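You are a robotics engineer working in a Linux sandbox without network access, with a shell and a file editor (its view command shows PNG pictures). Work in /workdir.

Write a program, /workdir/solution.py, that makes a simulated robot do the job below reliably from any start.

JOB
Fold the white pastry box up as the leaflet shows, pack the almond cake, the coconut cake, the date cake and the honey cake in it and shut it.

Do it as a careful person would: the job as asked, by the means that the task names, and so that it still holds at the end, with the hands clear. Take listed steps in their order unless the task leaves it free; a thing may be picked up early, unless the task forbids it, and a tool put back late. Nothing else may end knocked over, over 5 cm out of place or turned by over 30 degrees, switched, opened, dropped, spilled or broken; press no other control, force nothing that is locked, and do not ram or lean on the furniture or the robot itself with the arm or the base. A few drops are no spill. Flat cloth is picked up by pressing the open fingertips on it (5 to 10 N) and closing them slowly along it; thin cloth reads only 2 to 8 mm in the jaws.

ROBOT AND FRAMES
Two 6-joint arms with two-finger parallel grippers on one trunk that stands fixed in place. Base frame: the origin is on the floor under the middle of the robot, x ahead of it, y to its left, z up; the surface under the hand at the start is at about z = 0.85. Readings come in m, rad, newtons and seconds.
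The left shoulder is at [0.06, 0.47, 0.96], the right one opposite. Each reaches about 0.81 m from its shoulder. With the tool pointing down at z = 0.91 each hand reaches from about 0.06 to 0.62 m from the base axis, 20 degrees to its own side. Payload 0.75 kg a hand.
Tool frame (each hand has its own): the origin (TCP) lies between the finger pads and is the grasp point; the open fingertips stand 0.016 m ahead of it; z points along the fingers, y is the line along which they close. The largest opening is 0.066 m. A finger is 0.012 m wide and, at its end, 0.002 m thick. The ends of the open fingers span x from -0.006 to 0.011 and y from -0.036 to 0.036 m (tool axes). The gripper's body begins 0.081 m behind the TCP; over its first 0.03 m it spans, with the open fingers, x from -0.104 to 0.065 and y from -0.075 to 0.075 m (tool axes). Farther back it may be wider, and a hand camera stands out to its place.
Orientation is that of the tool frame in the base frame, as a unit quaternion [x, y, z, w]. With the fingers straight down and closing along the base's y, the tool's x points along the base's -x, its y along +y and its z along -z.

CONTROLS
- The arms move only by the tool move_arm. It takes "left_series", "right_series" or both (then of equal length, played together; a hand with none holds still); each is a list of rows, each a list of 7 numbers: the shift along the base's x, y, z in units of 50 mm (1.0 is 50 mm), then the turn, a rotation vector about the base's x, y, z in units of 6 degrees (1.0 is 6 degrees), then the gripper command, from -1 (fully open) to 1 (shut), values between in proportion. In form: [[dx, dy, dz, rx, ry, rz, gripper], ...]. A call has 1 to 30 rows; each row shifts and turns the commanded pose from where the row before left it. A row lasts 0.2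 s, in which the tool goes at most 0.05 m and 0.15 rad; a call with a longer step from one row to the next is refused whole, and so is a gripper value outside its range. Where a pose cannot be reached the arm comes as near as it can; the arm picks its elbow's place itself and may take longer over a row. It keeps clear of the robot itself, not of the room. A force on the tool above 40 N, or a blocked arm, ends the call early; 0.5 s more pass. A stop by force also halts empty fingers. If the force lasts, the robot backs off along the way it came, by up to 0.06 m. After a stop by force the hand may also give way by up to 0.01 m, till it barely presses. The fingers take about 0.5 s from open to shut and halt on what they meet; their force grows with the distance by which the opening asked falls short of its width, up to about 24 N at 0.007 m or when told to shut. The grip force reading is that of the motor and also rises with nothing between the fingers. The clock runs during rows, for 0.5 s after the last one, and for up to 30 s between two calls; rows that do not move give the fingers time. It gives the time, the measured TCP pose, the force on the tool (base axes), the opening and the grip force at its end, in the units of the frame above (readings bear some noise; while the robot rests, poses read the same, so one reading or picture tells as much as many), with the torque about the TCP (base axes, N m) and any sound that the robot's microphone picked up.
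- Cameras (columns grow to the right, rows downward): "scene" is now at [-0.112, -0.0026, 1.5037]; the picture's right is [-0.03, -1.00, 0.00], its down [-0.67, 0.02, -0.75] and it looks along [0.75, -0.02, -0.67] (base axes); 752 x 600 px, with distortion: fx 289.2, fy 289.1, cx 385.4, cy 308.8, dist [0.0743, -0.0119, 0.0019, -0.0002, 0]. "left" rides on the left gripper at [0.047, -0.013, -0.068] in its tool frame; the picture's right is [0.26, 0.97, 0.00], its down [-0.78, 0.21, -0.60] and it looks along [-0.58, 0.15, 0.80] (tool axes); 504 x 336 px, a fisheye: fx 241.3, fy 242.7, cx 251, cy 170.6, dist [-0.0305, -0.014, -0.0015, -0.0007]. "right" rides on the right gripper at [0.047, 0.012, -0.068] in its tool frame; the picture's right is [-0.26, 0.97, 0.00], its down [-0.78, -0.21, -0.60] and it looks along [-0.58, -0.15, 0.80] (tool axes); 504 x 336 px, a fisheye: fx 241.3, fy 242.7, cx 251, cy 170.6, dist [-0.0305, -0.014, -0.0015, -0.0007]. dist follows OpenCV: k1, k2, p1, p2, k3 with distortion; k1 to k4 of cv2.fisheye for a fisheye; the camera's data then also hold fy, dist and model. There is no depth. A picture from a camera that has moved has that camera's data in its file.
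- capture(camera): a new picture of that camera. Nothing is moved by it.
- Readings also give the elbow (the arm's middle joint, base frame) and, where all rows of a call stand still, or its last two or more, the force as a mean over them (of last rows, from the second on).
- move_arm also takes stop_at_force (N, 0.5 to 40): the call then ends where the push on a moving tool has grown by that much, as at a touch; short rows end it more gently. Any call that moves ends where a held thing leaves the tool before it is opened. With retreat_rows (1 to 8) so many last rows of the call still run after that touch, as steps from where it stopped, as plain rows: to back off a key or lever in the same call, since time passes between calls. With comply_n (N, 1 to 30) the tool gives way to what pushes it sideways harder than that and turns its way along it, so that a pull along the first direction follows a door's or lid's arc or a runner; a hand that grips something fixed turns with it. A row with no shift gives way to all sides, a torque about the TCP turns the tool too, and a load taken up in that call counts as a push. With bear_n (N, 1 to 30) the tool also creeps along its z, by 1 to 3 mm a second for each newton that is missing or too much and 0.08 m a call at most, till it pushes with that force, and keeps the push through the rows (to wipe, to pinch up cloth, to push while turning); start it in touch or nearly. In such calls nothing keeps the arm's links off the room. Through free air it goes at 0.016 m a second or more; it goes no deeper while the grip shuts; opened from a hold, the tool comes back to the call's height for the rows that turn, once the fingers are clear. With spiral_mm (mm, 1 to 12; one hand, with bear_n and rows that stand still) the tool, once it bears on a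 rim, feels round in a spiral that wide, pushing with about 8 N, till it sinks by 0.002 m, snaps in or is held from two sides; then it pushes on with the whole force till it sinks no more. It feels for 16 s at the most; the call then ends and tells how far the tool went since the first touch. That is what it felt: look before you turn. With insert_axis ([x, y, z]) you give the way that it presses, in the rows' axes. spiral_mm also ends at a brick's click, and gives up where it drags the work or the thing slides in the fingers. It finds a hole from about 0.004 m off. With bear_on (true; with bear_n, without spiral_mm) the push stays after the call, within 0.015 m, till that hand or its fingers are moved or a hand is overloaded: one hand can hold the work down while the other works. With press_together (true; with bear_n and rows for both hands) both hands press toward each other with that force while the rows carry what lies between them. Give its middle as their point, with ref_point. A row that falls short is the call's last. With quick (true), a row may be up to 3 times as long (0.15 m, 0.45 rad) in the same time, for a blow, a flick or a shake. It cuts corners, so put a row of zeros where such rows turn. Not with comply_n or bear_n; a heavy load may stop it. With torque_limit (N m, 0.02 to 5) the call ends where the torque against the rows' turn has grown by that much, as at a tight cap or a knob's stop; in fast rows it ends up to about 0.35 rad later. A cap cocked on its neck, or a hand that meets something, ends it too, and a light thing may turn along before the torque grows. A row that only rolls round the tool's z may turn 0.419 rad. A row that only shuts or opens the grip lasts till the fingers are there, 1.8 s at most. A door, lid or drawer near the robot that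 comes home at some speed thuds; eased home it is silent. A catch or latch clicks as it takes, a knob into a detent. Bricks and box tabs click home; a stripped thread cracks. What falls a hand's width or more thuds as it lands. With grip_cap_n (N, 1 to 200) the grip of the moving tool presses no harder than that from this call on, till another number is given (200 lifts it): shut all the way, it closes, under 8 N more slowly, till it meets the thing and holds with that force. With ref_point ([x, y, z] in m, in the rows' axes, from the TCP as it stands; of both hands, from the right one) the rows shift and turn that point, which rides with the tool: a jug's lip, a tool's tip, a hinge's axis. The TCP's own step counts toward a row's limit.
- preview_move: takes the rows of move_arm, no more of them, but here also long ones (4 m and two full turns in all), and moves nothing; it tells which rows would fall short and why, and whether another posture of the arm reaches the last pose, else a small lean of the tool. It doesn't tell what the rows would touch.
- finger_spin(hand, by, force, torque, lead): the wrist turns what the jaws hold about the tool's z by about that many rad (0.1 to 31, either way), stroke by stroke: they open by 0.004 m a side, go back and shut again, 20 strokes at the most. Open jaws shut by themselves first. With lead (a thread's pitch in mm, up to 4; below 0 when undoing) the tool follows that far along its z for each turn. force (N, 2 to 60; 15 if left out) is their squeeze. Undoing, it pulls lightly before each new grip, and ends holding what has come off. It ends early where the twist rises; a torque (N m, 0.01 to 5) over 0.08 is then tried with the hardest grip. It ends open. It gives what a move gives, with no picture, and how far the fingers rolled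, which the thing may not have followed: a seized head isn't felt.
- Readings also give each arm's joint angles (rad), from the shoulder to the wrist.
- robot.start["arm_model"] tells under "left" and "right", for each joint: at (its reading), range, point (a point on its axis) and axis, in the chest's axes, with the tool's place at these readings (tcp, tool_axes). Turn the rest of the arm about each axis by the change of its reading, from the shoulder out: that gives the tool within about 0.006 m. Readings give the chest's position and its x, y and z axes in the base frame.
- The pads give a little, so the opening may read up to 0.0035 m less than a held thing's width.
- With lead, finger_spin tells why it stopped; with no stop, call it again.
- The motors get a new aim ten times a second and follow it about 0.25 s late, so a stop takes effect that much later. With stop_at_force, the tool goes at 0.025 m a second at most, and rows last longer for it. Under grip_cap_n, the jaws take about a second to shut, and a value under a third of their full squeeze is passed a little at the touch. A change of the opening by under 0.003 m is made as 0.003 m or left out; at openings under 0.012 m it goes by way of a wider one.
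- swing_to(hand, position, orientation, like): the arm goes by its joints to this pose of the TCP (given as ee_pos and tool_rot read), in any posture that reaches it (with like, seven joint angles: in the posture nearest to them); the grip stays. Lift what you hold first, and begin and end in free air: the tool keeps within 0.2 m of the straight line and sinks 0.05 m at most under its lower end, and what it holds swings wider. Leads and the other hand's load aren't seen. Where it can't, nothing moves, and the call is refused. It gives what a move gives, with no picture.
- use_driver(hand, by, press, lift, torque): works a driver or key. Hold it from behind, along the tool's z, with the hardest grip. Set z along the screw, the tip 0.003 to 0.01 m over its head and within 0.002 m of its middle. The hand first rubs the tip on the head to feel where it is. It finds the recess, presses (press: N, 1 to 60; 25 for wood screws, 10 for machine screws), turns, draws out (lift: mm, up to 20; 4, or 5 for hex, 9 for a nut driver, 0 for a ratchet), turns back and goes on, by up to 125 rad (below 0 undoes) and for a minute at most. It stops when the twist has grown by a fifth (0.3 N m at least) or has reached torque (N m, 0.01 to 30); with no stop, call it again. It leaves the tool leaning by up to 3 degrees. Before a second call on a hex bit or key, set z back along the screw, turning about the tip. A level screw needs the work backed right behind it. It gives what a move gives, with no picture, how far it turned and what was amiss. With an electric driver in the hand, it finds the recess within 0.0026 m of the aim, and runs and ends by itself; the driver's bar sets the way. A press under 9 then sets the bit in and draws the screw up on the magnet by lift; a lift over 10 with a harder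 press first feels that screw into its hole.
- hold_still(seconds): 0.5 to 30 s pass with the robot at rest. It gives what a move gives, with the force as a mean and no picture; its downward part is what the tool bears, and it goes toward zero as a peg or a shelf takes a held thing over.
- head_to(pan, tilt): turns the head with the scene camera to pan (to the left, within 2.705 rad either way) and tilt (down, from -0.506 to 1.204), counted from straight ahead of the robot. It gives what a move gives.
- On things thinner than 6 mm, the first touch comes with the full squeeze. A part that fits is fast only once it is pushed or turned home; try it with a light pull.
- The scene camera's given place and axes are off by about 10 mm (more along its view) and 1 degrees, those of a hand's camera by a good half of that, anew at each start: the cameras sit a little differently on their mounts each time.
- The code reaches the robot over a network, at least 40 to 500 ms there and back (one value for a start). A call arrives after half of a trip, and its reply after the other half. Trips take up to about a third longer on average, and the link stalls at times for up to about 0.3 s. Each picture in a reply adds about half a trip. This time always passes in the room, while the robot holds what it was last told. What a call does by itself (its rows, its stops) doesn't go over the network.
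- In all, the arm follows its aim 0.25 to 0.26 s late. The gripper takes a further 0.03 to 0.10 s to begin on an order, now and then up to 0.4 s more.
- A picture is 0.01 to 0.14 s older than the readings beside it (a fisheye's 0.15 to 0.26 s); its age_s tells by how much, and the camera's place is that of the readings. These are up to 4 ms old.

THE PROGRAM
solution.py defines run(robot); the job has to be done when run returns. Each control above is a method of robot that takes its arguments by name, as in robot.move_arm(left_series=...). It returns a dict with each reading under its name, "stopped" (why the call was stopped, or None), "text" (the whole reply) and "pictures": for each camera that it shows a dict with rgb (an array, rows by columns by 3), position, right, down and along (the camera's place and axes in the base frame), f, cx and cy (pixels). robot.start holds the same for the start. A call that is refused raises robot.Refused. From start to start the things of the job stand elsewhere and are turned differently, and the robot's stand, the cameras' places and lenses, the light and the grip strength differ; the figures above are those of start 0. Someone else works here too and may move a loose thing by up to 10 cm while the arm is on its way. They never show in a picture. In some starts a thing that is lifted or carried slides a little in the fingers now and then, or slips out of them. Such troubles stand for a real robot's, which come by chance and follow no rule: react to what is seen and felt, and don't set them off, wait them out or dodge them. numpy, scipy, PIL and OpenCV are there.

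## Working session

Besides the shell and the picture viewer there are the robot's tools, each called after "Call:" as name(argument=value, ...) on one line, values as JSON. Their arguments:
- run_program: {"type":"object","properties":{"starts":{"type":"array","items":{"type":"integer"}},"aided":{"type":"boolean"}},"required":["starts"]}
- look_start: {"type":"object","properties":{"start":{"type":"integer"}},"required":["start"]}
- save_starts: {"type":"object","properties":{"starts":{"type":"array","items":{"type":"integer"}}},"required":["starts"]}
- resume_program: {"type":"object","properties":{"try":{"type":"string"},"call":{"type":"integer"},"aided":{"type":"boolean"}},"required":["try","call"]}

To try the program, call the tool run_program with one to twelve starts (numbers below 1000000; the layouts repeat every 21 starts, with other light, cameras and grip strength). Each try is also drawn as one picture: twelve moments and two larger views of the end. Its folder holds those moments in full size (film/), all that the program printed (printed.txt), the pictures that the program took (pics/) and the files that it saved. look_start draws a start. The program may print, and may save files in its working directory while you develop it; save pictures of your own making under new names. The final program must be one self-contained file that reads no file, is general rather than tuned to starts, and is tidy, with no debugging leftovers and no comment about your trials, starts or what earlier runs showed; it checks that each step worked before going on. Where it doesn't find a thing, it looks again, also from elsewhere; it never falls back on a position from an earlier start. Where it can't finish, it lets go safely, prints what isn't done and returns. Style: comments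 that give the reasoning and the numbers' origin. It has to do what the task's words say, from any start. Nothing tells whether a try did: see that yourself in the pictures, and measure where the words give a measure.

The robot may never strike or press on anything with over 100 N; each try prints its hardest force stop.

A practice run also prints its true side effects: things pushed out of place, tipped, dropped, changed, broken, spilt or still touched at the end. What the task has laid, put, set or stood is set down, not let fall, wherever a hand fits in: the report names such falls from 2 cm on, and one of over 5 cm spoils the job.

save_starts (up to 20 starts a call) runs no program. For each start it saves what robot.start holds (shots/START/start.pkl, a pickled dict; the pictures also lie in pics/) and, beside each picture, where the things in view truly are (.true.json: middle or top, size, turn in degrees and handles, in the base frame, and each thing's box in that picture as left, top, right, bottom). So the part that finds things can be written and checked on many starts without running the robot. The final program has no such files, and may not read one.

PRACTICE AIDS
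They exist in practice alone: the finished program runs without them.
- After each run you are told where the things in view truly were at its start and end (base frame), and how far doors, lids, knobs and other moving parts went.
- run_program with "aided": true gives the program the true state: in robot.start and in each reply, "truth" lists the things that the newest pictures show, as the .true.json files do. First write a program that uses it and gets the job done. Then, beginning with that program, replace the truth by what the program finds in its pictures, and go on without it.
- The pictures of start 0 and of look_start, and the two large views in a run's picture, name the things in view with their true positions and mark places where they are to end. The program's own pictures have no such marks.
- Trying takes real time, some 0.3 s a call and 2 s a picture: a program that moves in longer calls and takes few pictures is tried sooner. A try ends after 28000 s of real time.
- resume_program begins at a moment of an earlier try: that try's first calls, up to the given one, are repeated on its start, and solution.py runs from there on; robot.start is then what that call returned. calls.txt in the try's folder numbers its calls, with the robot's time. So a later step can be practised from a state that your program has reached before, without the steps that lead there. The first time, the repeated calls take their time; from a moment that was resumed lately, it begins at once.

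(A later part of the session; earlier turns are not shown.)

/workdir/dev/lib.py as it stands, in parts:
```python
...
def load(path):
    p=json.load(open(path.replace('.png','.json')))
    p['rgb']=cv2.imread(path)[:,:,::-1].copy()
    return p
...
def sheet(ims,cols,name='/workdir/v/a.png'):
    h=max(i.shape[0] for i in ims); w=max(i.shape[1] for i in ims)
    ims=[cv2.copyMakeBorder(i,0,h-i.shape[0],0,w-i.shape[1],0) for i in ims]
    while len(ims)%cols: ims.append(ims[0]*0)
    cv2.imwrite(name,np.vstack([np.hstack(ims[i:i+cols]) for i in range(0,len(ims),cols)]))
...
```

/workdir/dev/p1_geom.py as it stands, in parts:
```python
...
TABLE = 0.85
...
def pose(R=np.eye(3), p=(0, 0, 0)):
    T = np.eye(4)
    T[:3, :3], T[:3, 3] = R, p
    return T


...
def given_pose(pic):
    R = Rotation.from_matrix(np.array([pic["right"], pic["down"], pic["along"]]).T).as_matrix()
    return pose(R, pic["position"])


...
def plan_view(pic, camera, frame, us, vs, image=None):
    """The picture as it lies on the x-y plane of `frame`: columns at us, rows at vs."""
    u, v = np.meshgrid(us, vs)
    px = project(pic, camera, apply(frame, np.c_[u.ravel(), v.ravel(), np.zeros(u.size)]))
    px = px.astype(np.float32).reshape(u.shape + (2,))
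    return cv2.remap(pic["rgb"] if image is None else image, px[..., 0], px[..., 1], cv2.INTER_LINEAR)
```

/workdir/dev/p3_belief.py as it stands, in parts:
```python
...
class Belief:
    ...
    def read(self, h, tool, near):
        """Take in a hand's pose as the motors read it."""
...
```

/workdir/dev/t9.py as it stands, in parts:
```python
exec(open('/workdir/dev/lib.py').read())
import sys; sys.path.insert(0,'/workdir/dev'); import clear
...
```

```bash
cd /workdir; cat dev/xl.py dev/x12.py dev/x13.py dev/x14.py dev/x15.py dev/x11.py
```

```text
def poses(s, **deg):
    q = s.b.angles()
    for n, a in deg.items(): q[FLAPS.index(n.replace("_", " "))] = a * DEG
    return panel_poses(q)

def swing(s, goal, peak=56):
    H, b, at = s.H, s.b, s.at
    p = np.array([-HALF_U, -0.015, 0.026])
    def grip(a=0.0): return at(apply(about(np.array([0, LID_V, CARD / 2]), -X, a * DEG), p), tilted(0, 14 - 0.55 * a), -X)
    T = grip()
    H.move({L: [Step(up(T, 0.06), 0.035), T, Step(T, 0.0)]}, rest=2, free=False)
    b.x[b.BOX] = goal[0], goal[1], goal[2] * DEG
    H.go(L, up(T, 0.003), up(grip(), 0.003), grip(), free=False); cheat(H); say(H, "carried", L)
    s.hold(R, (0.025, 0.19, 0.004), tilted(-35, 14), 12); H.move(s.firm); s.firm = {}
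    H.go(L, *[Step(grip(a), push=(0, 0, 1.5)) for a in np.linspace(8, peak, 6)], rest=3, free=False); say(H, "swung", L)
    H.go(L, *[grip(a) for a in np.linspace(peak, 20, 4)[1:]], free=False)
    H.move({L: [grip(14), grip(7), grip(0), grip(0), Step(grip(), 0.035), Step(grip(), 0.035), up(grip(), 0.06)], R: [up(H.aim(R), 0.012), up(H.aim(R), 0.035), up(H.aim(R), 0.08)]}, free=False)
    s.expect(lid=19); say(H, "propped")

def wing(s, h, lean, holder, tilt=36):
    H = s.H; sg = 1 if h == R else -1; o = sg * X; r = 0.0374; pad = s.padder((sg * LID_U, 0.207), o, -sg, lean)
    H.go(h, pad(r + 0.02, 0, 48, 0.064, lift=0.07), pad(r + 0.02, 0, 48, 0.064, lift=0.008), rest=2); cheat(H); see(H, h, loud=True)
    H.go(h, pad(0.022, 0, 48, 0.064, lift=0.005)); say(H, "under", h)
    s.hold(L if h == R else R, *holder, 23, side=-3 * o)
    def step(a): return pad(ramp(a, (14, 38), (0.0225, 0.028)), a, ramp(a, (14, 38, 60, 80, 130), (48, 32, 24, 24, tilt)), ramp(a, (30, 110), (0.064, 0.028)), push=5 * (Z * cs(a)[0] - o * cs(a)[1]))
    H.move({h: [step(a) for a in (14, 14, 26, 38, 50, 62, 75)], **s.firm}, stride=0.05, swing=0.15); s.firm = {}; say(H, "75", h)
    if not FAKE and things(LOG[-1][3]).get(h + " lid wing", {}).get("now", 99) < 30: raise Trouble("wing")
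    H.go(h, *map(step, (90, 104, 118, 132)), rest=1, stride=0.05, swing=0.15); say(H, "132", h)
    def down(a, N): return pad(r - 0.009, a, tilt, 0.028, push=N * (Z * cs(a)[0] - o * cs(a)[1]))
    H.go(h, down(150, 8), down(163, 12), rest=1, free=False); say(H, "over", h)
    for N in (17,): H.go(h, down(170, N), rest=3, free=False); say(H, f"over {N}", h)
    H.go(h, down(150, 0), down(125, 0), pad(r - 0.005, 100, tilt, 0.028), pad(r + 0.035, 75, tilt, 0.028), free=False); say(H, "rest")
    other = L if h == R else R
    H.move({other: [up(H.aim(other), 0.02), up(H.aim(other), 0.07)], h: [up(H.aim(h), 0.03)]}, free=False); s.expect(**{h + "_wing": 90}); say(H, "let go")

def clamp(s, u, near, far, lean, push=(0, 0, 0), gap=None, pitch=None):
    near, far = np.array([u, *near]), np.array([u, *far]); g = unit(far - near) if pitch is None else np.array([0, *cs(pitch)])
    return Step(s.at((near + far) / 2, np.cross(g, X) + np.tan(lean * DEG) * X, g), np.linalg.norm(far - near) if gap is None else gap, s.F(push))

def hook(s, u, point, pitch, depth, gap, lean, push=(0, 0, 0)):
    c, sn = cs(pitch); far = np.array(point[1:]) + depth * np.array([sn, -c])
    return clamp(s, u, far - gap * np.array([c, sn]), far, lean, push, pitch=pitch)

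def lift(s):
    H = s.H; lid0 = s.deg("lid")
    def grip(back): return s.at(apply(poses(s, back=back, lid=lid0)["left wing"], (-LID_U - 0.023, 0.205, 0)), tilted(0, ramp(back, (0, 91), (5, 48))), -X)
    H.go(L, Step(up(grip(0), 0.06), 0.035), up(grip(0), 0.03), rest=2); cheat(H); see(H, L, loud=True)
    s.hold(R, (0.0, -0.015, 0.004), tilted(-32, 12), 14, y=X)
    H.move({L: [grip(0), Step(grip(0), 0.0), grip(0), grip(0)], **s.firm}, free=False); s.firm = {}; say(H, "pinched", L)
    H.go(L, *map(grip, np.linspace(9, 93, 10)), rest=2, free=False); say(H, "raised", L); H.photo("scene"); say(H, "")
    H.go(L, *map(grip, (80, 65, 50)), Step(grip(50), 0.035), grip(50), pose(p=s.F((-0.01, -0.045, 0.05))) @ grip(50), free=False)
    H.photo("scene"); s.expect(back=46); say(H, "let go", L)

def tuck(s, u=-0.05, lean=15, peak=118):
    H = s.H; lid0, back0 = s.deg("lid"), s.deg("back")
    def edge(back, out=0.0): return apply(poses(s, back=back, lid=lid0, tuck=0)["tuck"], (u, 0.302 + out, 0))
    def rise(back, depth=0.025):
        a = back + lid0
        return hook(s, u, edge(back), ramp(a, (75, 110), (0, 16)), depth, ramp(a, (60, 105), (OPEN, 0.02)), ramp(a, (60, 105), (lean, 0)))
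    H.go(L, rise(back0 - 5, -0.04), rise(back0 - 5, 0.025), *map(rise, np.linspace(back0, 90, 6)), rest=1); say(H, "hooked", L)
    def fork(back, t, gap=0.0, lead=0):
        P = poses(s, back=back, lid=lid0, tuck=t)["tuck"]; p = apply(P, (u, TUCK_V + 0.009, 0))[1:]
        return clamp(s, u, p, p, 0, gap=gap, pitch=back + lid0 + t + lead - 90)
    H.go(L, fork(89, 0, 0.015), fork(89, 0), fork(89, 0), free=False); say(H, "forked", L)
    H.go(L, *[fork(89 - 76 * t, peak * t, lead=6 * min(1, 3 * t)) for t in np.linspace(0.1, 1, 10)], rest=2, free=False); say(H, "bent", L); H.photo("scene"); say(H, "")
    H.go(L, fork(23, 90), fork(35, 62), fork(35, 62, 0.03), fork(35, 62, 0.05), free=False); say(H, "opened", L)
    H.move({L: [up(H.aim(L), 0.07)], R: [up(H.aim(R), 0.08)]}, rest=2, free=False); H.photo('scene'); s.expect(back=35, tuck=60); say(H, "let go", L)

def carry(s, goal, other=None):
    H, b = s.H, s.b
    def grip(): return s.at((-HALF_U, -0.015, 0.026), tilted(0, 8), -X)
    T = grip()
    H.move({L: [Step(up(T, 0.07), 0.035), T, Step(T, 0.0)], **(other or {})}, rest=2, free=False)
    b.x[b.BOX] = goal[0], goal[1], goal[2] * DEG
    H.go(L, up(T, 0.003), up(grip(), 0.003), grip(), grip(), Step(grip(), 0.035), grip(), up(grip(), 0.06), s.at((-0.2, -0.02, 0.12), tilted(15, 0), -X), free=False); cheat(H); say(H, "carried", L)

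def pack(s, cakes, lean=27):
    H, b = s.H, s.b
    for (name, t), slot in zip(cakes.items(), ((-0.045, -0.02), (-0.015, 0.024), (0.015, -0.02), (0.045, 0.024))):
        width = t["size"][1]; put = s.at((*slot, CARD + 0.006), tilted(-lean, 0), -Y); spin = 0
        if name.startswith("date"): spin = wrap(2 * ((t["yaw"] + 90) * DEG - np.arctan2(put[1, 1], put[0, 1]))) / 2
        Rp = turn(spin * Z) @ put[:3, :3]; take = pose(Rp, np.array([*t["centre"][:2], 0.854 + 0.006]) - Rp @ TIP)
        H.go(R, Step(up(take, 0.085), width + 0.018), up(take, 0.03), take, rest=1)
        H.go(R, Step(take, 0.0), rest=4, free=False, grip_cap_n=4); say(H, "gripped " + name, R)
        H.go(R, up(take, 0.02), up(take, 0.075), up(put, 0.075), up(put, 0.025), rest=1); say(H, "over", R); H.trim(R)
        H.go(R, up(put, 0.008), put, rest=1, free=False); say(H, "down", R)
        H.go(R, Step(put, width + 0.007), put, put, up(put, 0.02), up(put, 0.08), free=False); H.arm[R].bias = np.zeros(3)
    H.go(R, Step(H.aim(R), 0.0), grip_cap_n=200)

def shut(s, u=-0.02, lean=18):
    H, at = s.H, s.at; back0, lid0, t0 = s.deg("back"), s.deg("lid"), s.deg("tuck")
    def on_lid(back, lid, a): return apply(poses(s, back=back, lid=lid)["lid"], (u, TUCK_V - a, -CARD / 2))
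    def on_tuck(lid, t, r): return apply(poses(s, back=90, lid=lid, tuck=t)["tuck"], (u, TUCK_V + r, -CARD / 2))
    def pull(back, lid, push=(0, 0, 0), pitch=0, a=0.026):
        if back + lid < 90: return hook(s, u, on_lid(back, lid, 0), 0, a, OPEN, lean, push)
        return hook(s, u, on_lid(back, lid, a), pitch, 0, OPEN, lean, push)
    stop = at((0.02, -0.083, 0.02), tilted(-38, 26), -X)
    H.move({R: [Step(pose(p=s.F((0.02, -0.03, 0.07))) @ stop, 0.0), pose(p=s.F((0, -0.015, 0))) @ stop, stop],
            L: [pull(back0 - 6, lid0, a=-0.05), pull(back0 - 6, lid0)]}); say(H, "behind", L)
    H.go(L, *[pull(a, lid0) for a in np.linspace(back0, 91, 8)], rest=1, free=False); say(H, "upright", L)
    for lids in ((28, 35), (42, 48), (54, 60)):
        H.go(L, *[pull(92, a, push=(0, -1, -1)) for a in lids], rest=1, free=False); say(H, f"lid {lids[-1]}", L)
    behind = at((0.03, 0.089, 0.022), tilted(-40, -6), -X)
    H.go(R, pose(p=s.F((0, -0.02, 0))) @ stop, at((0.13, -0.1, 0.05), tilted(-35, 10), -X), at((0.13, 0.12, 0.05), tilted(-40, -6), -X), pose(p=s.F((0, 0.025, 0.005))) @ behind, behind, Step(behind, push=s.F((0, -2, 0))), free=False); say(H, "backed", R)
    def squeeze(lid, t, N, out=0.0): return clamp(s, u, on_tuck(lid, t, 0.022)[1:] - (out, 0), on_lid(90, lid, 0.028)[1:], lean, (0, N, -1.5))
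    H.go(L, pull(90, 63, (0, 0, -1), 6), squeeze(65, t0, 0, 0.012), squeeze(66, t0, 0), rest=1, free=False); say(H, "astride", L)
    H.move({L: [squeeze(67, 80, 3), squeeze(68, 95, 5), squeeze(70, 110, 6)], R: [Step(behind, push=s.F((0, -5, 0)))]}, rest=2, free=False); say(H, "tuck in", L)
    H.go(L, squeeze(73, 110, 6), squeeze(76, 108, 6), squeeze(79.5, 105, 5), rest=2, free=False); say(H, "entered", L)
    far = on_lid(90, 80, 0.028)
    H.move({L: [hook(s, u, far, 30, 0, 0.045, lean, (0, 0, -2)), hook(s, u, far, 20, 0, 0.056, lean, (0, 0, -2)), hook(s, u, far, 14, 0, OPEN, lean, (0, 0, -2))], R: [behind]}, free=False); say(H, "astride off", L)
    H.go(L, pull(90, 84, (0, 0, -5), 10, 0.028), pull(90, 88, (0, 0, -7), 8, 0.028), pull(90, 91, (0, 0, -9), 8, 0.028), rest=3, free=False); say(H, "pressed", L)
    H.move({L: [up(H.aim(L), 0.01), up(H.aim(L), 0.07), at((-0.17, 0, 0.15), tilted(10, 0), Y)], R: [pose(p=s.F((0, 0.02, 0))) @ behind, pose(p=s.F((0.12, 0.02, 0.1))) @ behind]}, free=False); say(H, "free", L)
    H.note(H.robot.hold_still(seconds=4)); say(H, "later"); H.photo("scene"); say(H, "")

def tray(s, H, variant):
    b, at = s.b, s.at
    over = (160, 160, 165, 165, 155, 155, 160, 160)[variant]
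    s.drag((0.408, 0.115))
    H.move({L: [at((-0.13, -0.02, 0.04), tilted(10, 0), -X)], R: [at((0.08, 0, 0.06), tilted(-30, 0), -X)]}, rest=2); see(H, L); see(H, R)
    s.hold(R, (0.02, 0.0, 0.004), tilted(-30, 12), 26, side=(-5, 0, 0))
    for k in range(2):
        s.fold(L, "left side", (-HALF_U, 0), -X, WALL, 132, 18 + 3 * k, 1, over=over); s.expect(left_side=88, left_front_ear=-36, left_back_ear=-36)
        if s.deg("left side") > 20: break
    else: return
    H.move({R: [up(H.aim(R), 0.04), Step(at((0.14, -0.02, 0.04), tilted(-15, 0), -X), 0.04)], L: [at((-0.09, 0.0, 0.08), tilted(20, 0), -X)]}, rest=2); cheat(H); see(H, R)
    s.hold(L, (-0.026, 0.0, 0.0035), tilted(22, 0), 26, side=(5, 0, 0))
    for k in range(2):
        s.fold(R, "right side", (HALF_U, 0), X, WALL, 132, 18 + 3 * k, -1, over=over); s.expect(right_side=88, right_front_ear=-36, right_back_ear=-36)
        if s.deg("right side") > 20: break
    else: return
    save(H, "sides")
    s.ear(R, "right", "front", end_tilt=12, lean=8); s.expect(right_front_ear=85)
    s.ear(R, "right", "back", end_tilt=15, lean=20); s.expect(right_back_ear=85)
    if variant != 6: s.square(R, "right")
    H.move({R: [Step(at((0.10, 0.03, 0.09), tilted(-25, 0), -X), 0.0)], L: [up(H.aim(L), 0.06), at((-0.11, 0.06, 0.09), tilted(25, 0), -X)]})
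    s.hold(R, (0.024, 0.035, 0.0035), tilted(-28, 12), 20)
    s.ear(L, "left", "back"); s.expect(left_back_ear=85)
    s.ear(L, "left", "front"); s.expect(left_front_ear=85)
    if variant != 6: s.square(L, "left")
    H.move({L: [Step(at((-0.10, -0.13, 0.08), tilted(10, 10), -X), 0.04), at((-0.03, -0.15, 0.07), tilted(10, 10), Y)], **s.firm}, rest=2); cheat(H); see(H, L, loud=True); H.photo("scene")
    save(H, "ears")
    if variant in (1, 3, 5):
        if not s.front(L, u=-0.04, lean=17): return
    else:
        if not precrease(s, L, u=-0.03, peak=125 if variant == 7 else 105, away={R: [up(H.aim(R), 0.06), at((0.10, 0.05, 0.09), tilted(-30, 0), -X)]}): return
        s.hold(R, (0.024, 0.048, 0.0035), tilted(-28, 12), 18)
        roll(s, L, u=-0.04, lean=17)
    pinch = H.aim(L); H.photo(R)
    H.go(L, Step(pinch, 0.035), Step(pinch, 0.035), up(pinch, 0.06), rest=2, free=False); s.expect(front=90, top=90, inner=90, left_side=90, right_side=90); see(H, L, loud=True); H.photo("scene")
    save(H, "tray")
    return s.deg("inner") > 70 and s.deg("front") > 75


def work(robot):
    H = Hands(robot); variant = start_number() // 21
    s = Lab(H); s.begin(robot)
    if tray(s, H, variant): lid(s, H, variant)

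def work(robot):
    H, _ = restore(robot, "/workdir/runs/037_start63/tray.pkl"); s = Lab(H); b, at = s.b, s.at; s.firm = {}; LOG.append((0, "start", {}, robot.start))
    b.x[b.BOX] = 0.425, 0.111, -93 * DEG
    T = {L: at((-0.05, -0.0695, 0.05), tilted(28, 0), -X), R: at((0.05, -0.0695, 0.05), tilted(-28, 0), -X)}
    H.move({R: [Step(pose(p=s.F((0.05, 0, 0.02))) @ H.aim(R), 0.0), pose(p=s.F((0.04, 0, 0.04))) @ T[R]], L: [pose(p=s.F((-0.02, 0, 0.04))) @ T[L]]}, rest=2); cheat(H); see(H, L, loud=True); see(H, R, loud=True); cheat(H)
    T = {L: at((-0.05, -0.0695, 0.05), tilted(28, 0), -X), R: at((0.05, -0.0695, 0.05), tilted(-28, 0), -X)}
    H.move({h: [up(T[h], 0.006)] for h in HANDS}, rest=2); say(H, "above", L); say(H, "above", R)
    for N in (10, 20, 30, 38, 44):
        H.move({h: [Step(T[h], 0.0, -N * Z)] for h in HANDS}, rest=3, free=False); say(H, f"{N}", L); say(H, f"{N}", R)
        if "click" in H.reply["text"] or H.reply["stopped"]: break
    H.move({h: [T[h], up(T[h], 0.05)] for h in HANDS}, rest=3, free=False); say(H, "free", L); H.photo(L); H.photo(R); H.photo("scene")
    save(H, "tray")

def work(robot):
    H, _ = restore(robot, "/workdir/runs/038_start63/tray.pkl"); s = Lab(H); b, at = s.b, s.at; s.firm = {}; LOG.append((0, "start", {}, robot.start))
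    H.go(R, at((0.2, -0.05, 0.1), tilted(-30, 0), -X))
    swing(s, (0.28, 0.11, -89))
    wing(s, L, 0, ((0.012, 0.19, 0.004), tilted(-35, 16)))
    H.go(L, at((-0.06, 0.16, 0.09), tilted(25, 0), -X))
    wing(s, R, 10, ((-0.02, 0.195, 0.0035), tilted(18, 0)))
    H.photo("scene"); save(H, "wings")
    H.go(R, Step(at((0.08, 0.03, 0.11), tilted(-35, 10), -Y), 0.0), at((0.03, 0.0, 0.11), tilted(-32, 12), X))
    lift(s); save(H, "lifted"); tuck(s); H.photo(L); save(H, "tuck")

def work(robot):
    H, _ = restore(robot, "/workdir/runs/042_start63/tuck.pkl"); s = Lab(H); b, at = s.b, s.at; s.firm = {}; LOG.append((0, "start", {}, robot.start))
    cakes = {n: dict(centre=c, size=z, yaw=y) for n, c, z, y in (("date", (0.327, -0.145), (0.053, 0.036), -104), ("honey", (0.399, -0.101), (0.044, 0.044), 0), ("coconut", (0.443, -0.173), (0.046, 0.046), 0), ("almond", (0.371, -0.217), (0.046, 0.046), 0))}
    H.go(R, at((0.1, 0.0, 0.11), tilted(-25, 5), -Y), hand_at((0.37, -0.12, 0.96), (0, 0.3, -1), -X))
    carry(s, (0.325, 0.095, -90)); H.photo("scene"); cheat(H); see(H, L, loud=True)
    pack(s, cakes)
    H.move({R: [at((0.1, -0.05, 0.11), tilted(-25, 10), -X)], L: [at((-0.16, 0.08, 0.17), tilted(15, 0), Y)]}, rest=2); see(H, L, loud=True); H.photo(R); H.photo("scene"); cheat(H); say(H, "packed"); save(H, "packed")
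    shut(s)

def work(robot):
    H = Hands(robot); variant = start_number() // 21
    s = Lab(H); s.begin(robot); b, at = s.b, s.at
    s.drag((0.385, 0.125), 1)
    H.move({L: [at((-0.13, -0.02, 0.04), tilted(10, 0), -X)], R: [at((0.08, 0, 0.06), tilted(-30, 0), -X)]}, rest=2); see(H, L); see(H, R)
    s.hold(R, (0.025, 0.0, 0.004), tilted(-30, 5), 26, side=(-5, 0, 0))
    for k in range(2):
        s.fold(L, "left side", (-HALF_U, 0), -X, WALL, 130, 18 + 3 * k, 1); s.expect(left_side=73)
        if s.deg("left side") > 20: break
    else: return
    pad = s.padder((-HALF_U, 0), -X, 1)
    def step(a, N, tilt=20):
        ca, sa = cs(a)
        return pad(0.035, a, tilt, 0.02, push=N * (Z * ca + X * sa))
    H.go(L, pad(0.06, 55, 35, 0.028), pad(0.036, 55, 35, 0.028), pad(0.035, 80, 35, 0.028), pad(0.035, 105, 35, 0.025), step(125, 4), step(136, 5), free=False); say(H, "136", L)
    for a, N in ((145, 6), (153, 8), (161, 10), (168, 12), (172, 16)):
        if H.go(L, step(a, N), free=False): break
        say(H, f"{a}", L)
        if a == 161: H.photo("scene")
    H.go(L, step(150, 0), step(125, 0), pad(0.04, 100, 35, 0.028), pad(0.07, 80, 35, 0.028), free=False, rest=2); say(H, "rest"); H.photo(L)
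```

```bash
cd /workdir; cat dev/dbg.py dev/clear.py dev/fake.py dev/dry.sh dev/o.sh dev/mk.sh dev/lib.py dev/pics.py; cat dev/x10.py; ls shots | tr '\n' ' '
```

```text
import pickle, os
LOG = []
OUT = open('out.txt', 'w')
def things(reply):
    return {t["name"].replace("white pastry box ", ""): t for t in reply.get("truth", [])}
def brief(reply):
    t = things(reply)
    b = t.get("white pastry box")
    s = f"box {round(b['centre'][0] * 1000)},{round(b['centre'][1] * 1000)},{b['yaw']:.0f}" + (f" tilt {b['tilt']} " if b['tilt'] else " ") if b else ""
    return s + " ".join(f"{''.join(w[0] for w in n.split()) if ' ' in n else n}={v['now']:.0f}" for n, v in sorted(t.items()) if "now" in v and abs(v["now"]) > 1.4)
class Spy:
    def __init__(self, robot):
        self.robot, self.start, self.n, self.Refused = robot, robot.start, 0, robot.Refused
    def __getattr__(self, name):
        def call(**kw):
            r = getattr(self.robot, name)(**kw)
            self.n += 1
            LOG.append((self.n, name, kw, {k: v for k, v in r.items()}))
            return r
        return call
def vec(v, n=1): return ",".join(f"{x:.{n}f}" for x in v)
def say(H, what, h=None):
    s = f"[{H.robot.n} t={H.reply['time']:.0f}] {what}"
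    if h:
        B = inverse(H.belief.box())
        s += f" tip {vec(apply(B, H.tip(h)) * 1000)}"
        s += f" off {vec((apply(B, H.tip(h)) - apply(B @ H.aim(h), TIP)) * 1000)}"
        s += f" F {vec(B[:3, :3] @ H.force(h), 0)} op {H.opening(h) * 1000:.1f} gf {H.reply[h + '_finger_force']}"
    extra = [l for l in H.reply["text"].split("\n") if not l.startswith(("left_", "right_", "time", "chest", "head", "left j", "right j", "taken", "stops so far"))]
    print(s, brief(LOG[-1][3] if LOG else H.reply), [e[:70] for e in extra] if any(extra) else "", flush=True, file=OUT)
def flatten(o):
    if type(o).__module__ not in ("builtins", "numpy") and type(o).__name__ in globals() and hasattr(o, "__dict__"):
        return ("OBJ", type(o).__name__, {k: flatten(v) for k, v in o.__dict__.items() if k != "robot"})
    if type(o) is dict: return {k: flatten(v) for k, v in o.items()}
    if type(o) is list: return [flatten(v) for v in o]
    return o
def inflate(o):
    if type(o) is tuple and len(o) == 3 and isinstance(o[0], str) and o[0] == "OBJ":
        c = globals()[o[1]]; x = c.__new__(c); x.__dict__.update({k: inflate(v) for k, v in o[2].items()}); return x
    if type(o) is dict: return {k: inflate(v) for k, v in o.items()}
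    if type(o) is list: return [inflate(v) for v in o]
    return o
def save(H, name, extra=None):
    pickle.dump((H.robot.n, flatten(H), flatten(extra)), open(f"{name}.pkl", "wb"))
    print("checkpoint", name, "call", H.robot.n)
def restore(robot, path):
    n, H, extra = pickle.load(open(path, "rb"))
    H = inflate(H); H.robot = robot; robot.n = n
    for h in HANDS: H.arm[h].belief, H.arm[h].chain = H.belief, H.belief.chain[h]
    if type(robot.robot).__name__ == 'Fake': robot.robot.cmd = {h: H.arm[h].sent for h in HANDS}
    return H, inflate(extra)
def dump():
    pickle.dump([(n, a, k, {x: y for x, y in r.items() if x != "pictures"}) for n, a, k, r in LOG], open("log.pkl", "wb"))
def note(*a): print(*a, file=OUT, flush=True)
def start_number():
    return int(os.environ.get("START") or os.getcwd().split("start")[-1].split("_")[0])
def run(robot):
    robot = Spy(robot)
    pickle.dump({k: v for k, v in robot.start.items() if k != "pictures"}, open("start.pkl", "wb"))
    try: work(robot)
    finally: dump()

if os.getcwd() == "/tmp":
    import sys; sys.path.insert(0, "/workdir/dev"); import clear
    _move = Hands.move
    def move(self, goals, stride=0.038, swing=0.12, **k):
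        tr = {h: [Step(self.aim(h), self.arm[h].gap)] + (self.arm[h].line(goals[h], stride, swing) if h in goals else []) for h in HANDS}
        n = max(map(len, tr.values())); pick = lambda h, i: tr[h][min(i, len(tr[h]) - 1)]
        d, i = min((clear.between(pick("left", i).T, pick("left", i).gap, pick("right", i).T, pick("right", i).gap), i) for i in range(1, n))
        if d[0] < 0.022: print(f"call {self.robot.n + 1} line {sys._getframe(2).f_lineno} {sys._getframe(1).f_code.co_name}/{sys._getframe(2).f_code.co_name}: row {i}/{n - 1} hands {d[0] * 1000:.0f} mm L {d[1]} R {d[2]}")
        return _move(self, goals, stride, swing, **k)
    Hands.move = move

def adopt(robot, path, call, gaps):
    """A saved state, brought up to the resumed moment."""
    H, extra = restore(robot, path); robot.n = call
    H.note(robot.start); LOG.append((call, "start", {}, robot.start))
    for h, g in zip(HANDS, gaps):
        H.arm[h].rebase(0.01); H.arm[h].bias = np.zeros(3); H.arm[h].gap = g
        if type(robot.robot).__name__ == 'Fake': robot.robot.cmd[h] = H.arm[h].sent
    return H, extra
"""Design-time clearance model of the hands."""
import numpy as np
from scipy.spatial import cKDTree
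def loft(sections, step=0.005):
    pts=[]
    for (z0,*a),(z1,*b) in zip(sections,sections[1:]):
        for t in np.linspace(0,1,max(2,int(abs(z1-z0)/step)+1)):
            x0,x1,y0,y1=np.array(a)*(1-t)+np.array(b)*t; z=z0+(z1-z0)*t
            xs=np.linspace(x0,x1,max(2,int((x1-x0)/step)+1)); ys=np.linspace(y0,y1,max(2,int((y1-y0)/step)+1))
            for i,x in enumerate(xs):
                for j,y in enumerate(ys):
                    if t in(0,1) or i in(0,len(xs)-1) or j in(0,len(ys)-1): pts.append((x,y,z))
    return np.array(pts)
def block(x0,x1,y,z0,z1): return loft([(z0,x0,x1,-y,y),(z1,x0,x1,-y,y)],0.008)
FINGER=loft([(0.016,-0.001,0.0086,-0.0004,0.0019),(-0.03,-0.017,0.018,0.004,0.0213),(-0.081,-0.025,0.025,0.004,0.04)],0.004)
PARTS=[('bar',block(-0.037,0.037,0.075,-0.108,-0.081)),('eye',block(0.035,0.065,0.024,-0.095,-0.068)),('d405',block(-0.104,-0.06,0.022,-0.15,-0.103)),('mount',block(-0.06,-0.02,0.02,-0.165,-0.115)),('motor',block(-0.028,0.028,0.028,-0.25,-0.108))]
BODY=np.vstack([p for n,p in PARTS]); LABEL=['finger']*(2*len(FINGER))+sum([[n]*len(p) for n,p in PARTS],[])
def cloud(T,gap):
    f=FINGER+(0,gap/2,0)
    return np.vstack([f,f*(1,-1,1),BODY])@T[:3,:3].T+T[:3,3]
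def between(A,ga,B,gb):
    d,i=cKDTree(cloud(A,ga)).query(cloud(B,gb),distance_upper_bound=0.08); j=d.argmin()
    return (d[j],LABEL[i[j]],LABEL[j]) if d[j]<1 else (1,'','')
"""Dry run: an ideal robot without physics, to catch crashes, reach errors and hands that meet.
usage: [START=k] [FROM=runs/dir:call] [SET='left side=73,...'] [BOX=x,y,yaw] fake.py [layout]"""
import sys,runpy,pickle,json,copy,os,numpy as np
from scipy.spatial.transform import Rotation as Rot
sys.path.insert(0,'/workdir/dev'); import clear
class Fake:
    class Refused(Exception): pass
    def __init__(s,n):
        s.start=pickle.load(open(f'/workdir/shots/{n}/start.pkl','rb')); s.start['truth']=json.load(open(f'/workdir/shots/{n}/pics/000_scene.true.json'))['things']
        s.first=s.start; s.n=0
        s.g=runpy.run_path('/workdir/solution.py'); s.ch={h:s.g['Chain'](s.start['arm_model'][h],np.array(s.start['chest position'])) for h in('left','right')}
        if os.environ.get('FROM'):
            d,c=os.environ['FROM'].split(':'); log=pickle.load(open(f'/workdir/{d}/log.pkl','rb')); r=dict(s.start); s.n=int(c)
            for k,a,kw,x in log:
                if k<=int(c): r.update(x)
            s.start=r
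        s.r=dict(s.start); s.cmd={}
        for h in s.ch:
            q=np.array(s.r[h+'_joint angles'])[[0,1,3,4,5,6]]; s.cmd[h]=s.ch[h].forward(q+s.ch[h].sag(q))[0]
            s.r[h+'_ft_force']=s.r[h+'_mean force']=[0,0,20]
    def move_arm(s,**kw):
        s.r=dict(s.r); s.n+=1; tracks={}; lim={}
        for h in('left','right'):
            rows=kw.get(h+'_series') or []
            assert len(rows)<=30
            p=s.cmd[h][:3,3]; R=Rot.from_matrix(s.cmd[h][:3,:3]); q=np.array(s.r[h+'_joint angles'])[[0,1,3,4,5,6]]
            tracks[h]=[(s.g['read_pose'](s.r,h),s.r[h+'_opening'])]
            if not rows: continue
            m=9; q5=9; jump=0
            for r in rows:
                assert np.linalg.norm(r[:3])<=1 and np.linalg.norm(r[3:6])*np.radians(6)<=.15 and -1<=r[6]<=1,r
                p=p+np.array(r[:3])*.05; R=Rot.from_rotvec(np.radians(6)*np.array(r[3:6]))*R; q0=q; s.cmd[h]=s.g['pose'](R.as_matrix(),p); q,e=s.ch[h].solve(s.cmd[h],q); q=q-s.ch[h].sag(q); T=s.ch[h].forward(q)[0]
                tracks[h].append((T,(1-r[6])*.033)); m=min(m,np.abs(q[:,None]-s.ch[h].range).min()); q5=min(q5,abs(q[4])); jump=max(jump,np.abs(q-q0).max())
            lim[h]=(m,q5,jump)
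            s.r[h+'_ee_pos']=list(T[:3,3]); s.r[h+'_tool_rot']=list(Rot.from_matrix(T[:3,:3]).as_quat()); s.r[h+'_joint angles']=list(np.insert(q,2,0)); s.r[h+'_opening']=(1-rows[-1][6])*.033; n=len(rows)
        warn=''.join(f' {h} limit {np.degrees(m):.0f} q5 {np.degrees(q5):.0f} jump {np.degrees(j):.0f}' for h,(m,q5,j) in lim.items() if m<.1 or q5<.2 or j>.45)
        if warn: print('call',s.n,warn)
        s.r['truth']=copy.deepcopy(s.r['truth'])
        for t in s.r['truth']:
            if os.environ.get('BOX') and s.r['time']>8 and t['name']=='white pastry box': x,y,a=map(float,os.environ['BOX'].split(',')); t['centre']=[x,y,.851]; t['yaw']=a
            for item in filter(None,os.environ.get('SET','').split(',')):
                k,v=item.split('=')
                if t['name'].endswith(k) and 'now' in t: t['now']=float(v)
        s.r['time']+=n*.2+.8; s.r['text']=''
        return s.r
    def capture(s,camera):
        r=dict(s.r); p=dict(s.first['pictures'][camera]); s.n+=1
        if camera!='scene':
            g=s.g; C=g['read_pose'](r,camera)@g['inverse'](g['read_pose'](s.first,camera))@g['given_pose'](p); p['position']=C[:3,3]; p['right'],p['down'],p['along']=C[:3,:3].T
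        p['rgb']=p['rgb']*0+128
        return {'pictures':{camera:p},'text':'','stopped':None,'truth':r['truth']}
    def hold_still(s,seconds): s.n+=1; s.r['time']+=seconds; return s.r
    def preview_move(s,**k): s.n+=1; return s.r
    def head_to(s,**k): s.n+=1; return s.r
if __name__=='__main__':
    os.chdir('/tmp'); sys.path.insert(0,'/workdir'); 
    f=Fake(int(sys.argv[1]) if len(sys.argv)>1 else 0); runpy.run_path('/workdir/solution.py')['run'](f); print('end: call',f.n,'time',round(f.r['time']))
#!/bin/bash
# dry.sh layout start...
l=$1; shift
for k in "$@"; do START=$k python3 /workdir/dev/fake.py $l 2>&1 | grep -v '^ *[~^]*$' | grep -v "^  File.*\(fake\|in move\|in go\|in joints\|in run\)" | cut -c1-170 | tail -${N:-22}; done
#!/bin/bash
# o.sh run : short form of out.txt
cut -c1-220 /workdir/runs/$1/out.txt | sed -E 's/ gf [0-9.]+//; s/ (lbe|rbe|lfe|rfe|ls|rs)=(89|9[0-2])//g'
#!/bin/bash
cd /workdir; cat dev/p[0-4]_*.py dev/dbg.py "$@" > solution.py; python3 -m py_compile solution.py; date
import glob,json,pickle
for f in sorted(glob.glob('/workdir/dev/p[0-9]*_*.py')):
    exec(compile(open(f).read(),f,'exec'))
np.set_printoptions(precision=2,suppress=True,linewidth=200)
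def load(path):
    p=json.load(open(path.replace('.png','.json')))
    p['rgb']=cv2.imread(path)[:,:,::-1].copy()
    return p
def draw(pic,camera,angles,scale=2,match=None):
    ph=Photo(pic); idx,px,n,J=ph.marks(camera,angles)
    im=cv2.resize(pic['rgb'][:,:,::-1],None,fx=scale,fy=scale,interpolation=cv2.INTER_CUBIC)
    for i,p in zip(idx,px): cv2.circle(im,tuple(int(round(v)) for v in (p+0.5)*scale-0.5),1,(0,0,255) if MARK_KIND[i]==CUT else (255,0,0),-1)
    return im
def sheet(ims,cols,name='/workdir/v/a.png'):
    h=max(i.shape[0] for i in ims); w=max(i.shape[1] for i in ims)
    ims=[cv2.copyMakeBorder(i,0,h-i.shape[0],0,w-i.shape[1],0) for i in ims]
    while len(ims)%cols: ims.append(ims[0]*0)
    cv2.imwrite(name,np.vstack([np.hstack(ims[i:i+cols]) for i in range(0,len(ims),cols)]))
def true_box(things):
    t={th['name']:th for th in things}; b=t['white pastry box']
    return pose(turn(Z*b['yaw']*DEG),[b['centre'][0],b['centre'][1],TABLE])
import sys,glob,cv2,numpy as np
# usage: pics.py cols scale run:idx[,idx][:x0,y0,x1,y1] ...   (idx = k-th picture taken by the program, or a file stem)
cols,scale=int(sys.argv[1]),float(sys.argv[2]); ims=[]
for a in sys.argv[3:]:
    p=a.split(':'); d=glob.glob(f'/workdir/runs/{p[0]}')[0]
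    fs=[f for f in sorted(glob.glob(d+'/pics/*.png')) if '/000_' not in f]
    for i in p[1].split(','):
        if i[0]=='f': f=sorted(glob.glob(d+'/film/*.png'))[int(i[1:])]
        else: f=fs[int(i)] if i.lstrip('-').isdigit() else f'{d}/pics/{i}.png'
        im=cv2.imread(f)
        if len(p)>2: x0,y0,x1,y1=map(int,p[2].split(',')); im=im[y0:y1,x0:x1]
        im=cv2.resize(im,None,fx=scale,fy=scale,interpolation=cv2.INTER_CUBIC)
        cv2.putText(im,p[0][-7:]+' '+i+' '+f.split('/')[-1][:-4],(4,14),0,0.5,(0,255,0),1); ims.append(im)
h=max(i.shape[0] for i in ims); w=max(i.shape[1] for i in ims)
ims=[cv2.copyMakeBorder(i,0,h-i.shape[0],0,w-i.shape[1],0) for i in ims]
while len(ims)%cols: ims.append(ims[0]*0)
cv2.imwrite('/workdir/v/a.png',np.vstack([np.hstack(ims[i:i+cols]) for i in range(0,len(ims),cols)]))

def work(robot):
    H, _ = restore(robot, "/workdir/runs/015_start0/ears.pkl"); s = Lab(H); b, at = s.b, s.at
    P = panel_poses(b.angles())["left side"]
    grip = hand_at(apply(P, (-HALF_U - 0.022, 0.0, 0)), P[:3, :3] @ X, P[:3, :3] @ -Z)
    H.move({R: [pose(p=s.F((0.02, 0, 0.06))) @ H.aim(R), at((0.12, 0.02, 0.09), tilted(-30, 0), -X)], L: [up(H.aim(L), 0.04)]})
    s.carry(L, grip, (0.412, 0.13, -92))
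    s.hold(R, (0.04, 0.02, 0.0035), tilted(-33, 0), 22, other=[Step(at((-0.01, -0.15, 0.08), tilted(0, 10), Y), 0.04)])
    if not precrease(s, L, away={R: [pose(p=s.F((0.02, 0, 0.04))) @ H.aim(R), at((0.16, 0.05, 0.09), tilted(-33, 0), -X)]}): return
    s.hold(R, (0.04, 0.03, 0.0035), tilted(-33, 0), 18)
    roll(s, L)
    pinch = H.aim(L); H.photo("scene"); H.photo(R)
    H.go(L, Step(pinch, 0.035), Step(pinch, 0.035), up(pinch, 0.06), rest=2, free=False); s.expect(front=90, top=90, inner=90, left_side=90, right_side=90); see(H, L, loud=True); H.photo("scene")
    save(H, "tray")
0 1 10 11 12 13 14 15 16 17 18 19 2 20 3 4 5 6 7 8 9 
```

```bash
cd /workdir; ls runs | tail -25; ls runs/030_start63 runs/037_start63; for r in 021_start63 030_start63 037_start63; do echo == $r; dev/o.sh $r | tail -22; done
```

```text
020_start63
020_start84
021_start63
022_start63
023_start63
024_start63
025_start63
026_start63
027_start63
028_start63
029_start63
030_start63
031_start63
032_start63
033_start63
034_start63
035_start63
036_start63
037_start63
038_start63
039_start63
040_start63
041_start63
042_start63
043_start63
runs/030_start63:
calls.txt
creased.pkl
film
film.png
log.pkl
out.txt
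pics
printed.txt
solution.py
start.pkl

runs/037_start63:
calls.txt
film
film.png
log.pkl
out.txt
pics
printed.txt
solution.py
start.pkl
tray.pkl
== 021_start63
[46 t=116] carried tip -84.2,6.7,85.6 off -1.5,0.1,-2.4 F 1,0,-4 op 35.0 box 422,104,-91 
[47 t=120] hold 33 tip 23.5,39.4,1.9 off -0.5,-0.6,-1.6 F -7,6,17 op 0.0 box 422,104,-91 
[49 t=123] down tip -31.8,-162.0,4.5 off -1.8,-2.7,-0.2 F -2,-3,12 op 40.1 box 422,104,-91 
[50 t=125] edge tip -32.9,-151.2,4.5 off -2.9,1.1,-0.2 F -5,-14,0 op 42.3 box 424,102,-92 
[51 t=127] lifted tip -32.7,-127.4,54.3 off -2.7,8.9,0.7 F 1,-7,0 op 41.1 box 425,102,-92 fw=7 iw=16 wt=35 
[52 t=129] set box 425,102,-92 wt=12 
[53 t=131] scooped tip -37.9,-162.3,12.3 off 0.0,0.0,0.0 F 1,1,0 op 29.8 box 425,102,-92 wt=12 ['stopped in row 6 (left hand): the force on the tool passed its limit a']
== 030_start63
[53 t=131] under tip -30.7,-151.6,13.8 off -0.7,0.6,0.4 F -5,-4,2 op 30.5 box 425,102,-92 iw=3 wt=14 
[54 t=133] scooped tip -27.5,-124.0,54.9 off 2.5,-2.0,-2.5 F -2,-5,-4 op 30.8 box 425,102,-92 fw=24 iw=9 wt=27 
[55 t=135] forked tip -25.2,-126.8,43.9 off 0.0,0.0,0.0 F 1,0,-3 op 2.0 box 427,101,-93 fw=31 iw=5 wt=21 ['stopped in row 3 (right hand): the force on the tool passed its l
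[56 t=139] bent tip -27.2,-113.2,27.0 off 2.8,9.3,14.3 F -3,-3,6 op 2.0 box 429,105,-91 tilt 1 fw=9 iw=77 lfe=97 wt=43 
[57 t=142] let go tip -25.8,-150.2,83.2 off 4.7,4.7,10.0 F -1,-0,-4 op 29.8 box 431,104,-91 fw=10 iw=39 wt=21 
[59 t=148] see right  match 0.56 est 431.0,104.0,-91.2  box 431,104,-91 fw=10 iw=39 wt=21 
[60 t=151] hold 30 tip -25.4,34.0,2.4 off -1.4,-1.0,-1.1 F 1,1,19 op 0.0 box 431,104,-91 fw=10 iw=39 wt=21 
[62 t=157] front up tip 33.2,-60.7,71.7 off -1.8,-1.3,9.5 F 4,-6,5 op 68.0 box 431,104,-91 fw=85 iw=39 wt=21 
[63 t=159] 110 tip 36.7,-57.3,24.9 off 1.7,1.8,-5.5 F 5,-3,2 op 44.3 box 432,104,-91 fw=91 iw=75 wt=42 
[64 t=162] pinched tip 36.7,-68.6,15.0 off 0.0,-0.0,0.0 F -7,5,5 op 15.4 box 432,104,-91 fw=90 iw=125 wt=43 ['stopped in row 8 (right hand): the held thing left the tool; th
[65 t=164] pushed down tip 38.3,-67.5,14.5 off 3.3,4.5,-1.5 F -6,0,5 op 9.3 box 435,103,-91 fw=91 iw=125 wt=53 
[66 t=166] tilted tip 39.2,-61.8,25.8 off 4.2,10.2,9.8 F 11,-10,-0 op 9.3 box 440,102,-92 tilt 5 bw=5 fw=91 iw=121 wt=59 
== 037_start63
[64 t=162] begin tip 36.4,-69.8,15.3 off 0.0,0.0,-0.0 F -8,5,3 op 15.4 box 432,104,-91 fw=90 iw=125 wt=43 ['stopped in row 8 (right hand): the held thing left the tool; the comma']
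[65 t=165] pinch gf=10.7 tip 36.3,-70.9,15.3 off -0.1,-1.1,-0.0 F -3,2,-3 op 11.9 box 432,104,-91 fw=91 iw=126 wt=47 
[66 t=168] pinch tip 36.3,-71.3,15.7 off -0.1,-1.5,0.4 F -1,1,-1 op 10.9 box 432,104,-91 fw=91 iw=123 wt=52 
[67 t=169] above tip -56.4,-68.7,61.6 off 1.6,0.3,3.6 F -1,-3,1 op 0.0 box 433,105,-91 fw=91 iw=122 wt=56 
[68 t=171] 20 0 gf=11.5 tip -59.0,-70.8,50.0 off -1.0,-1.8,0.0 F 0,0,18 op 0.0 box 433,105,-91 fw=91 iw=120 wt=59 
[69 t=173] 30 0 gf=11.3 tip -59.0,-70.6,49.8 off -1.0,-1.6,-0.2 F 0,-0,25 op 0.0 box 433,105,-91 fw=90 iw=119 wt=61 
[70 t=175] 40 0 gf=11.5 tip -59.1,-70.4,49.5 off -1.1,-1.4,-0.5 F 3,1,28 op 0.0 box 433,105,-91 fw=90 iw=116 wt=64 
[71 t=176] 40 -4 gf=13.1 tip -59.2,-70.3,49.3 off -1.2,-1.3,-0.7 F -0,-1,33 op 0.0 box 433,105,-92 tilt 1 fw=90 iw=112 wt=68 
[72 t=178] 40 4 gf=11.1 tip -58.8,-70.6,49.0 off -0.8,-1.6,-1.0 F 2,-0,30 op 0.0 box 433,105,-91 fw=90 iw=111 wt=69 
[73 t=180] 40 -4 gf=13.4 tip -59.5,-70.6,49.1 off -1.5,-1.6,-0.9 F 0,-0,32 op 0.0 box 432,104,-92 tilt 1 fw=90 iw=109 wt=71 
[74 t=183] let go tip 54.6,-67.4,72.2 off -1.1,3.6,11.8 F -10,6,1 op 34.7 box 432,105,-92 fw=90 iw=106 wt=73 
[75 t=185] free tip -62.1,-72.6,98.3 off -4.1,-3.6,-1.7 F 0,-1,-3 op 0.0 box 425,111,-93 fw=90 iw=109 wt=70 
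```

View /workdir/start0/pics/000_scene.png

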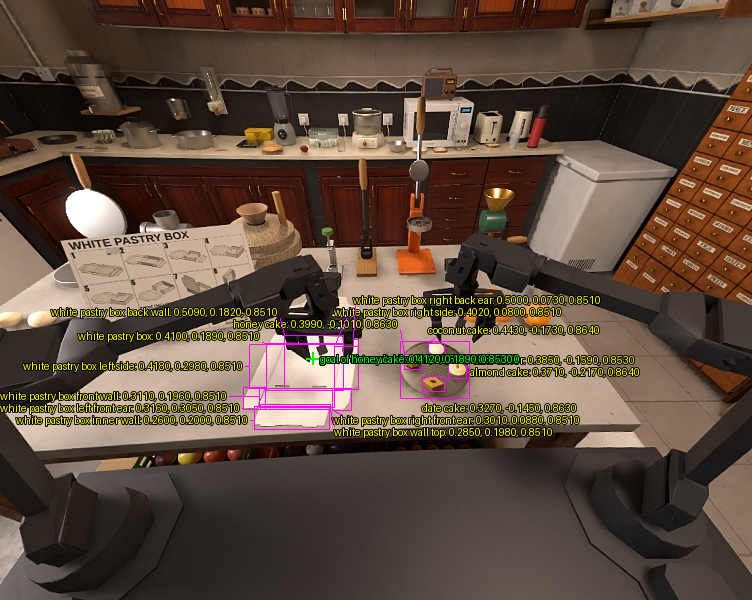

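```bash
cd /workdir; for r in 021_start63 030_start63 037_start63; do echo == $r; awk '/^def work/{p=1} p' runs/$r/solution.py | cut -c1-260; done; diff <(awk '/^def roll/{p=1} /^def work/{p=0} p' runs/030_start63/solution.py) <(awk '/^def roll/{p=1} p' dev/xh.py) | head
```

```text
== 021_start63
def work(robot):
    H, _ = restore(robot, "/workdir/runs/020_start63/ears.pkl"); s = Lab(H); b, at = s.b, s.at
    grip = hand_at((-HALF_U, 0.0, 0.028), -Z, -X)
    H.move({R: [up(H.aim(R), 0.07), at((0.14, 0.02, 0.09), tilted(-30, 0), -X)], L: [up(H.aim(L), 0.01), at((-0.10, -0.1, 0.08), tilted(10, 0), -X)]})
    s.carry(L, grip, (0.43, 0.10, -90))
    s.hold(R, (0.024, 0.04, 0.0035), tilted(-28, 17), 24, other=[Step(at((-0.10, -0.13, 0.08), tilted(10, 10), -X), 0.04), at((-0.03, -0.16, 0.06), tilted(10, 10), Y)])
    for k in range(3):
        flick(s, L, s.padder((-0.03, -HALF_V), -Y, -1, 10), 0.0955, -Y, 13); s.expect(front=10)
        if 2 * s.deg("front") + s.deg("top") + s.deg("inner") > 10: break
    save(H, "set")
    if MODE == "continuous":
        if not s.front(L, u=-0.04, lean=17): return
    else:
        if not precrease(s, L, u=-0.03, away={R: [up(H.aim(R), 0.06), at((0.10, 0.05, 0.09), tilted(-30, 10), -X)]}): return
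        s.hold(R, (0.024, 0.048, 0.0035), tilted(-28, 17), 18)
        roll(s, L, u=-0.04, lean=17)
    pinch = H.aim(L); H.photo(R)
    H.go(L, Step(pinch, 0.035), Step(pinch, 0.035), up(pinch, 0.06), rest=2, free=False); s.expect(front=90, top=90, inner=90, left_side=90, right_side=90); see(H, L, loud=True); H.photo("scene")
    save(H, "tray")
== 030_start63
def work(robot):
    H, _ = restore(robot, "/workdir/runs/021_start63/set.pkl"); s = Lab(H); b, at = s.b, s.at; s.firm = {}
    if not precrease(s, L, u=-0.03, peak=112, away={R: [up(H.aim(R), 0.06), at((0.13, 0.0, 0.09), tilted(-30, 0), -X)]}): return
    H.move({R: [at((0.15, -0.1, 0.09), tilted(-30, 10), -X), Step(at((0.08, -0.17, 0.08), tilted(-20, 10), -Y), OPEN)],
            L: [Step(up(H.aim(L), 0.03), 0.0), at((-0.13, -0.06, 0.11), tilted(15, 0), Y), at((-0.06, 0.02, 0.09), tilted(20, 0), -X)]}, rest=2); cheat(H); see(H, R, loud=True)
    s.hold(L, (-0.024, 0.035, 0.0035), tilted(22, -5), 24)
    H.move(s.firm); s.firm = {}
    save(H, "creased")
    roll(s, R, u=0.035, lean=-18, sign=1)
    pinch = H.aim(R); H.photo(L)
    H.go(R, Step(pinch, 0.035), Step(pinch, 0.035), up(pinch, 0.06), rest=2, free=False); s.expect(front=90, top=90, inner=90, left_side=90, right_side=90); see(H, R, loud=True); H.photo("scene")
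    save(H, "tray")
== 037_start63
def work(robot):
    H, _ = adopt(robot, "/workdir/runs/030_start63/creased.pkl", 64, (0.0, 0.015)); s = Lab(H); b, at = s.b, s.at; s.firm = {}; cheat(H)
    pinch = H.tool(R); say(H, "begin", R)
    H.move({R: [Step(pinch, 0.0, s.F(-3 * Z))], L: [Step(H.tool(L), 0, -18 * Z)]}, rest=6, free=False, grip_cap_n=12); say(H, f"pinch gf={H.reply['right_finger_force']}", R)
    T = at((-0.06, -0.0735, 0.049), tilted(35, 0), -X)
    H.move({L: [up(H.tool(L), 0.03), pose(p=s.F((-0.015, 0.06, 0.03))) @ T, up(T, 0.015)]}, rest=2); say(H, "pinch", R)
    cheat(H); T = at((-0.058, -0.069, 0.05), tilted(35, 0), -X)
    H.go(L, up(T, 0.008), rest=2); say(H, "above", L)
    pinch = H.tool(R)
    for N, tilt in ((20, 0), (30, 0), (40, 0), (40, -4), (40, 4), (40, -4)):
        P = about(apply(pinch, TIP), s.F(X), tilt * DEG) @ pinch
        H.move({L: [Step(T, 0.0, -N * Z)], **({R: [Step(P, 0, s.F(-3 * Z))]} if tilt else {})}, rest=3, free=False); say(H, f"{N} {tilt} gf={H.reply[R + chr(95) + 'finger_force']}", L)
        if "click" in H.reply["text"] or things(LOG[-1][3]).get("wall top", {}).get("now", 0) > 85: break
    H.go(R, Step(pinch, 0.035), Step(pinch, 0.035), pose(p=s.F((0.02, 0, 0.045))) @ pinch, rest=2, free=False, grip_cap_n=200); say(H, "let go", R)
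    H.go(L, up(T, 0.05), rest=3, free=False); say(H, "free", L); H.photo(L); H.photo(R); H.photo("scene")
    save(H, "tray")
24d23
< 
```

```bash
cd /workdir; cat > /tmp/a.py <<'E'
exec(open('/workdir/dev/lib.py').read())
ims=[]
for n in range(21):
    s=pickle.load(open(f'/workdir/shots/{n}/start.pkl','rb')); p=s['pictures']['scene']
    us=np.arange(0.62,-0.5,-0.003); vs=np.arange(0.85,0.1,-0.003)
    F=pose(np.array([[0,1,0],[1,0,0],[0,0,-1.]]),(0,0,TABLE))
    im=plan_view(p,given_pose(p),F,us,vs)[:,:,::-1].copy()
    cv2.putText(im,str(n),(4,14),0,0.5,(0,255,0),1)
    ims.append(im)
sheet(ims[:12],4); sheet(ims[12:],4,'/workdir/v/b.png')
E
python3 /tmp/a.py
```

```text
(no output)
```

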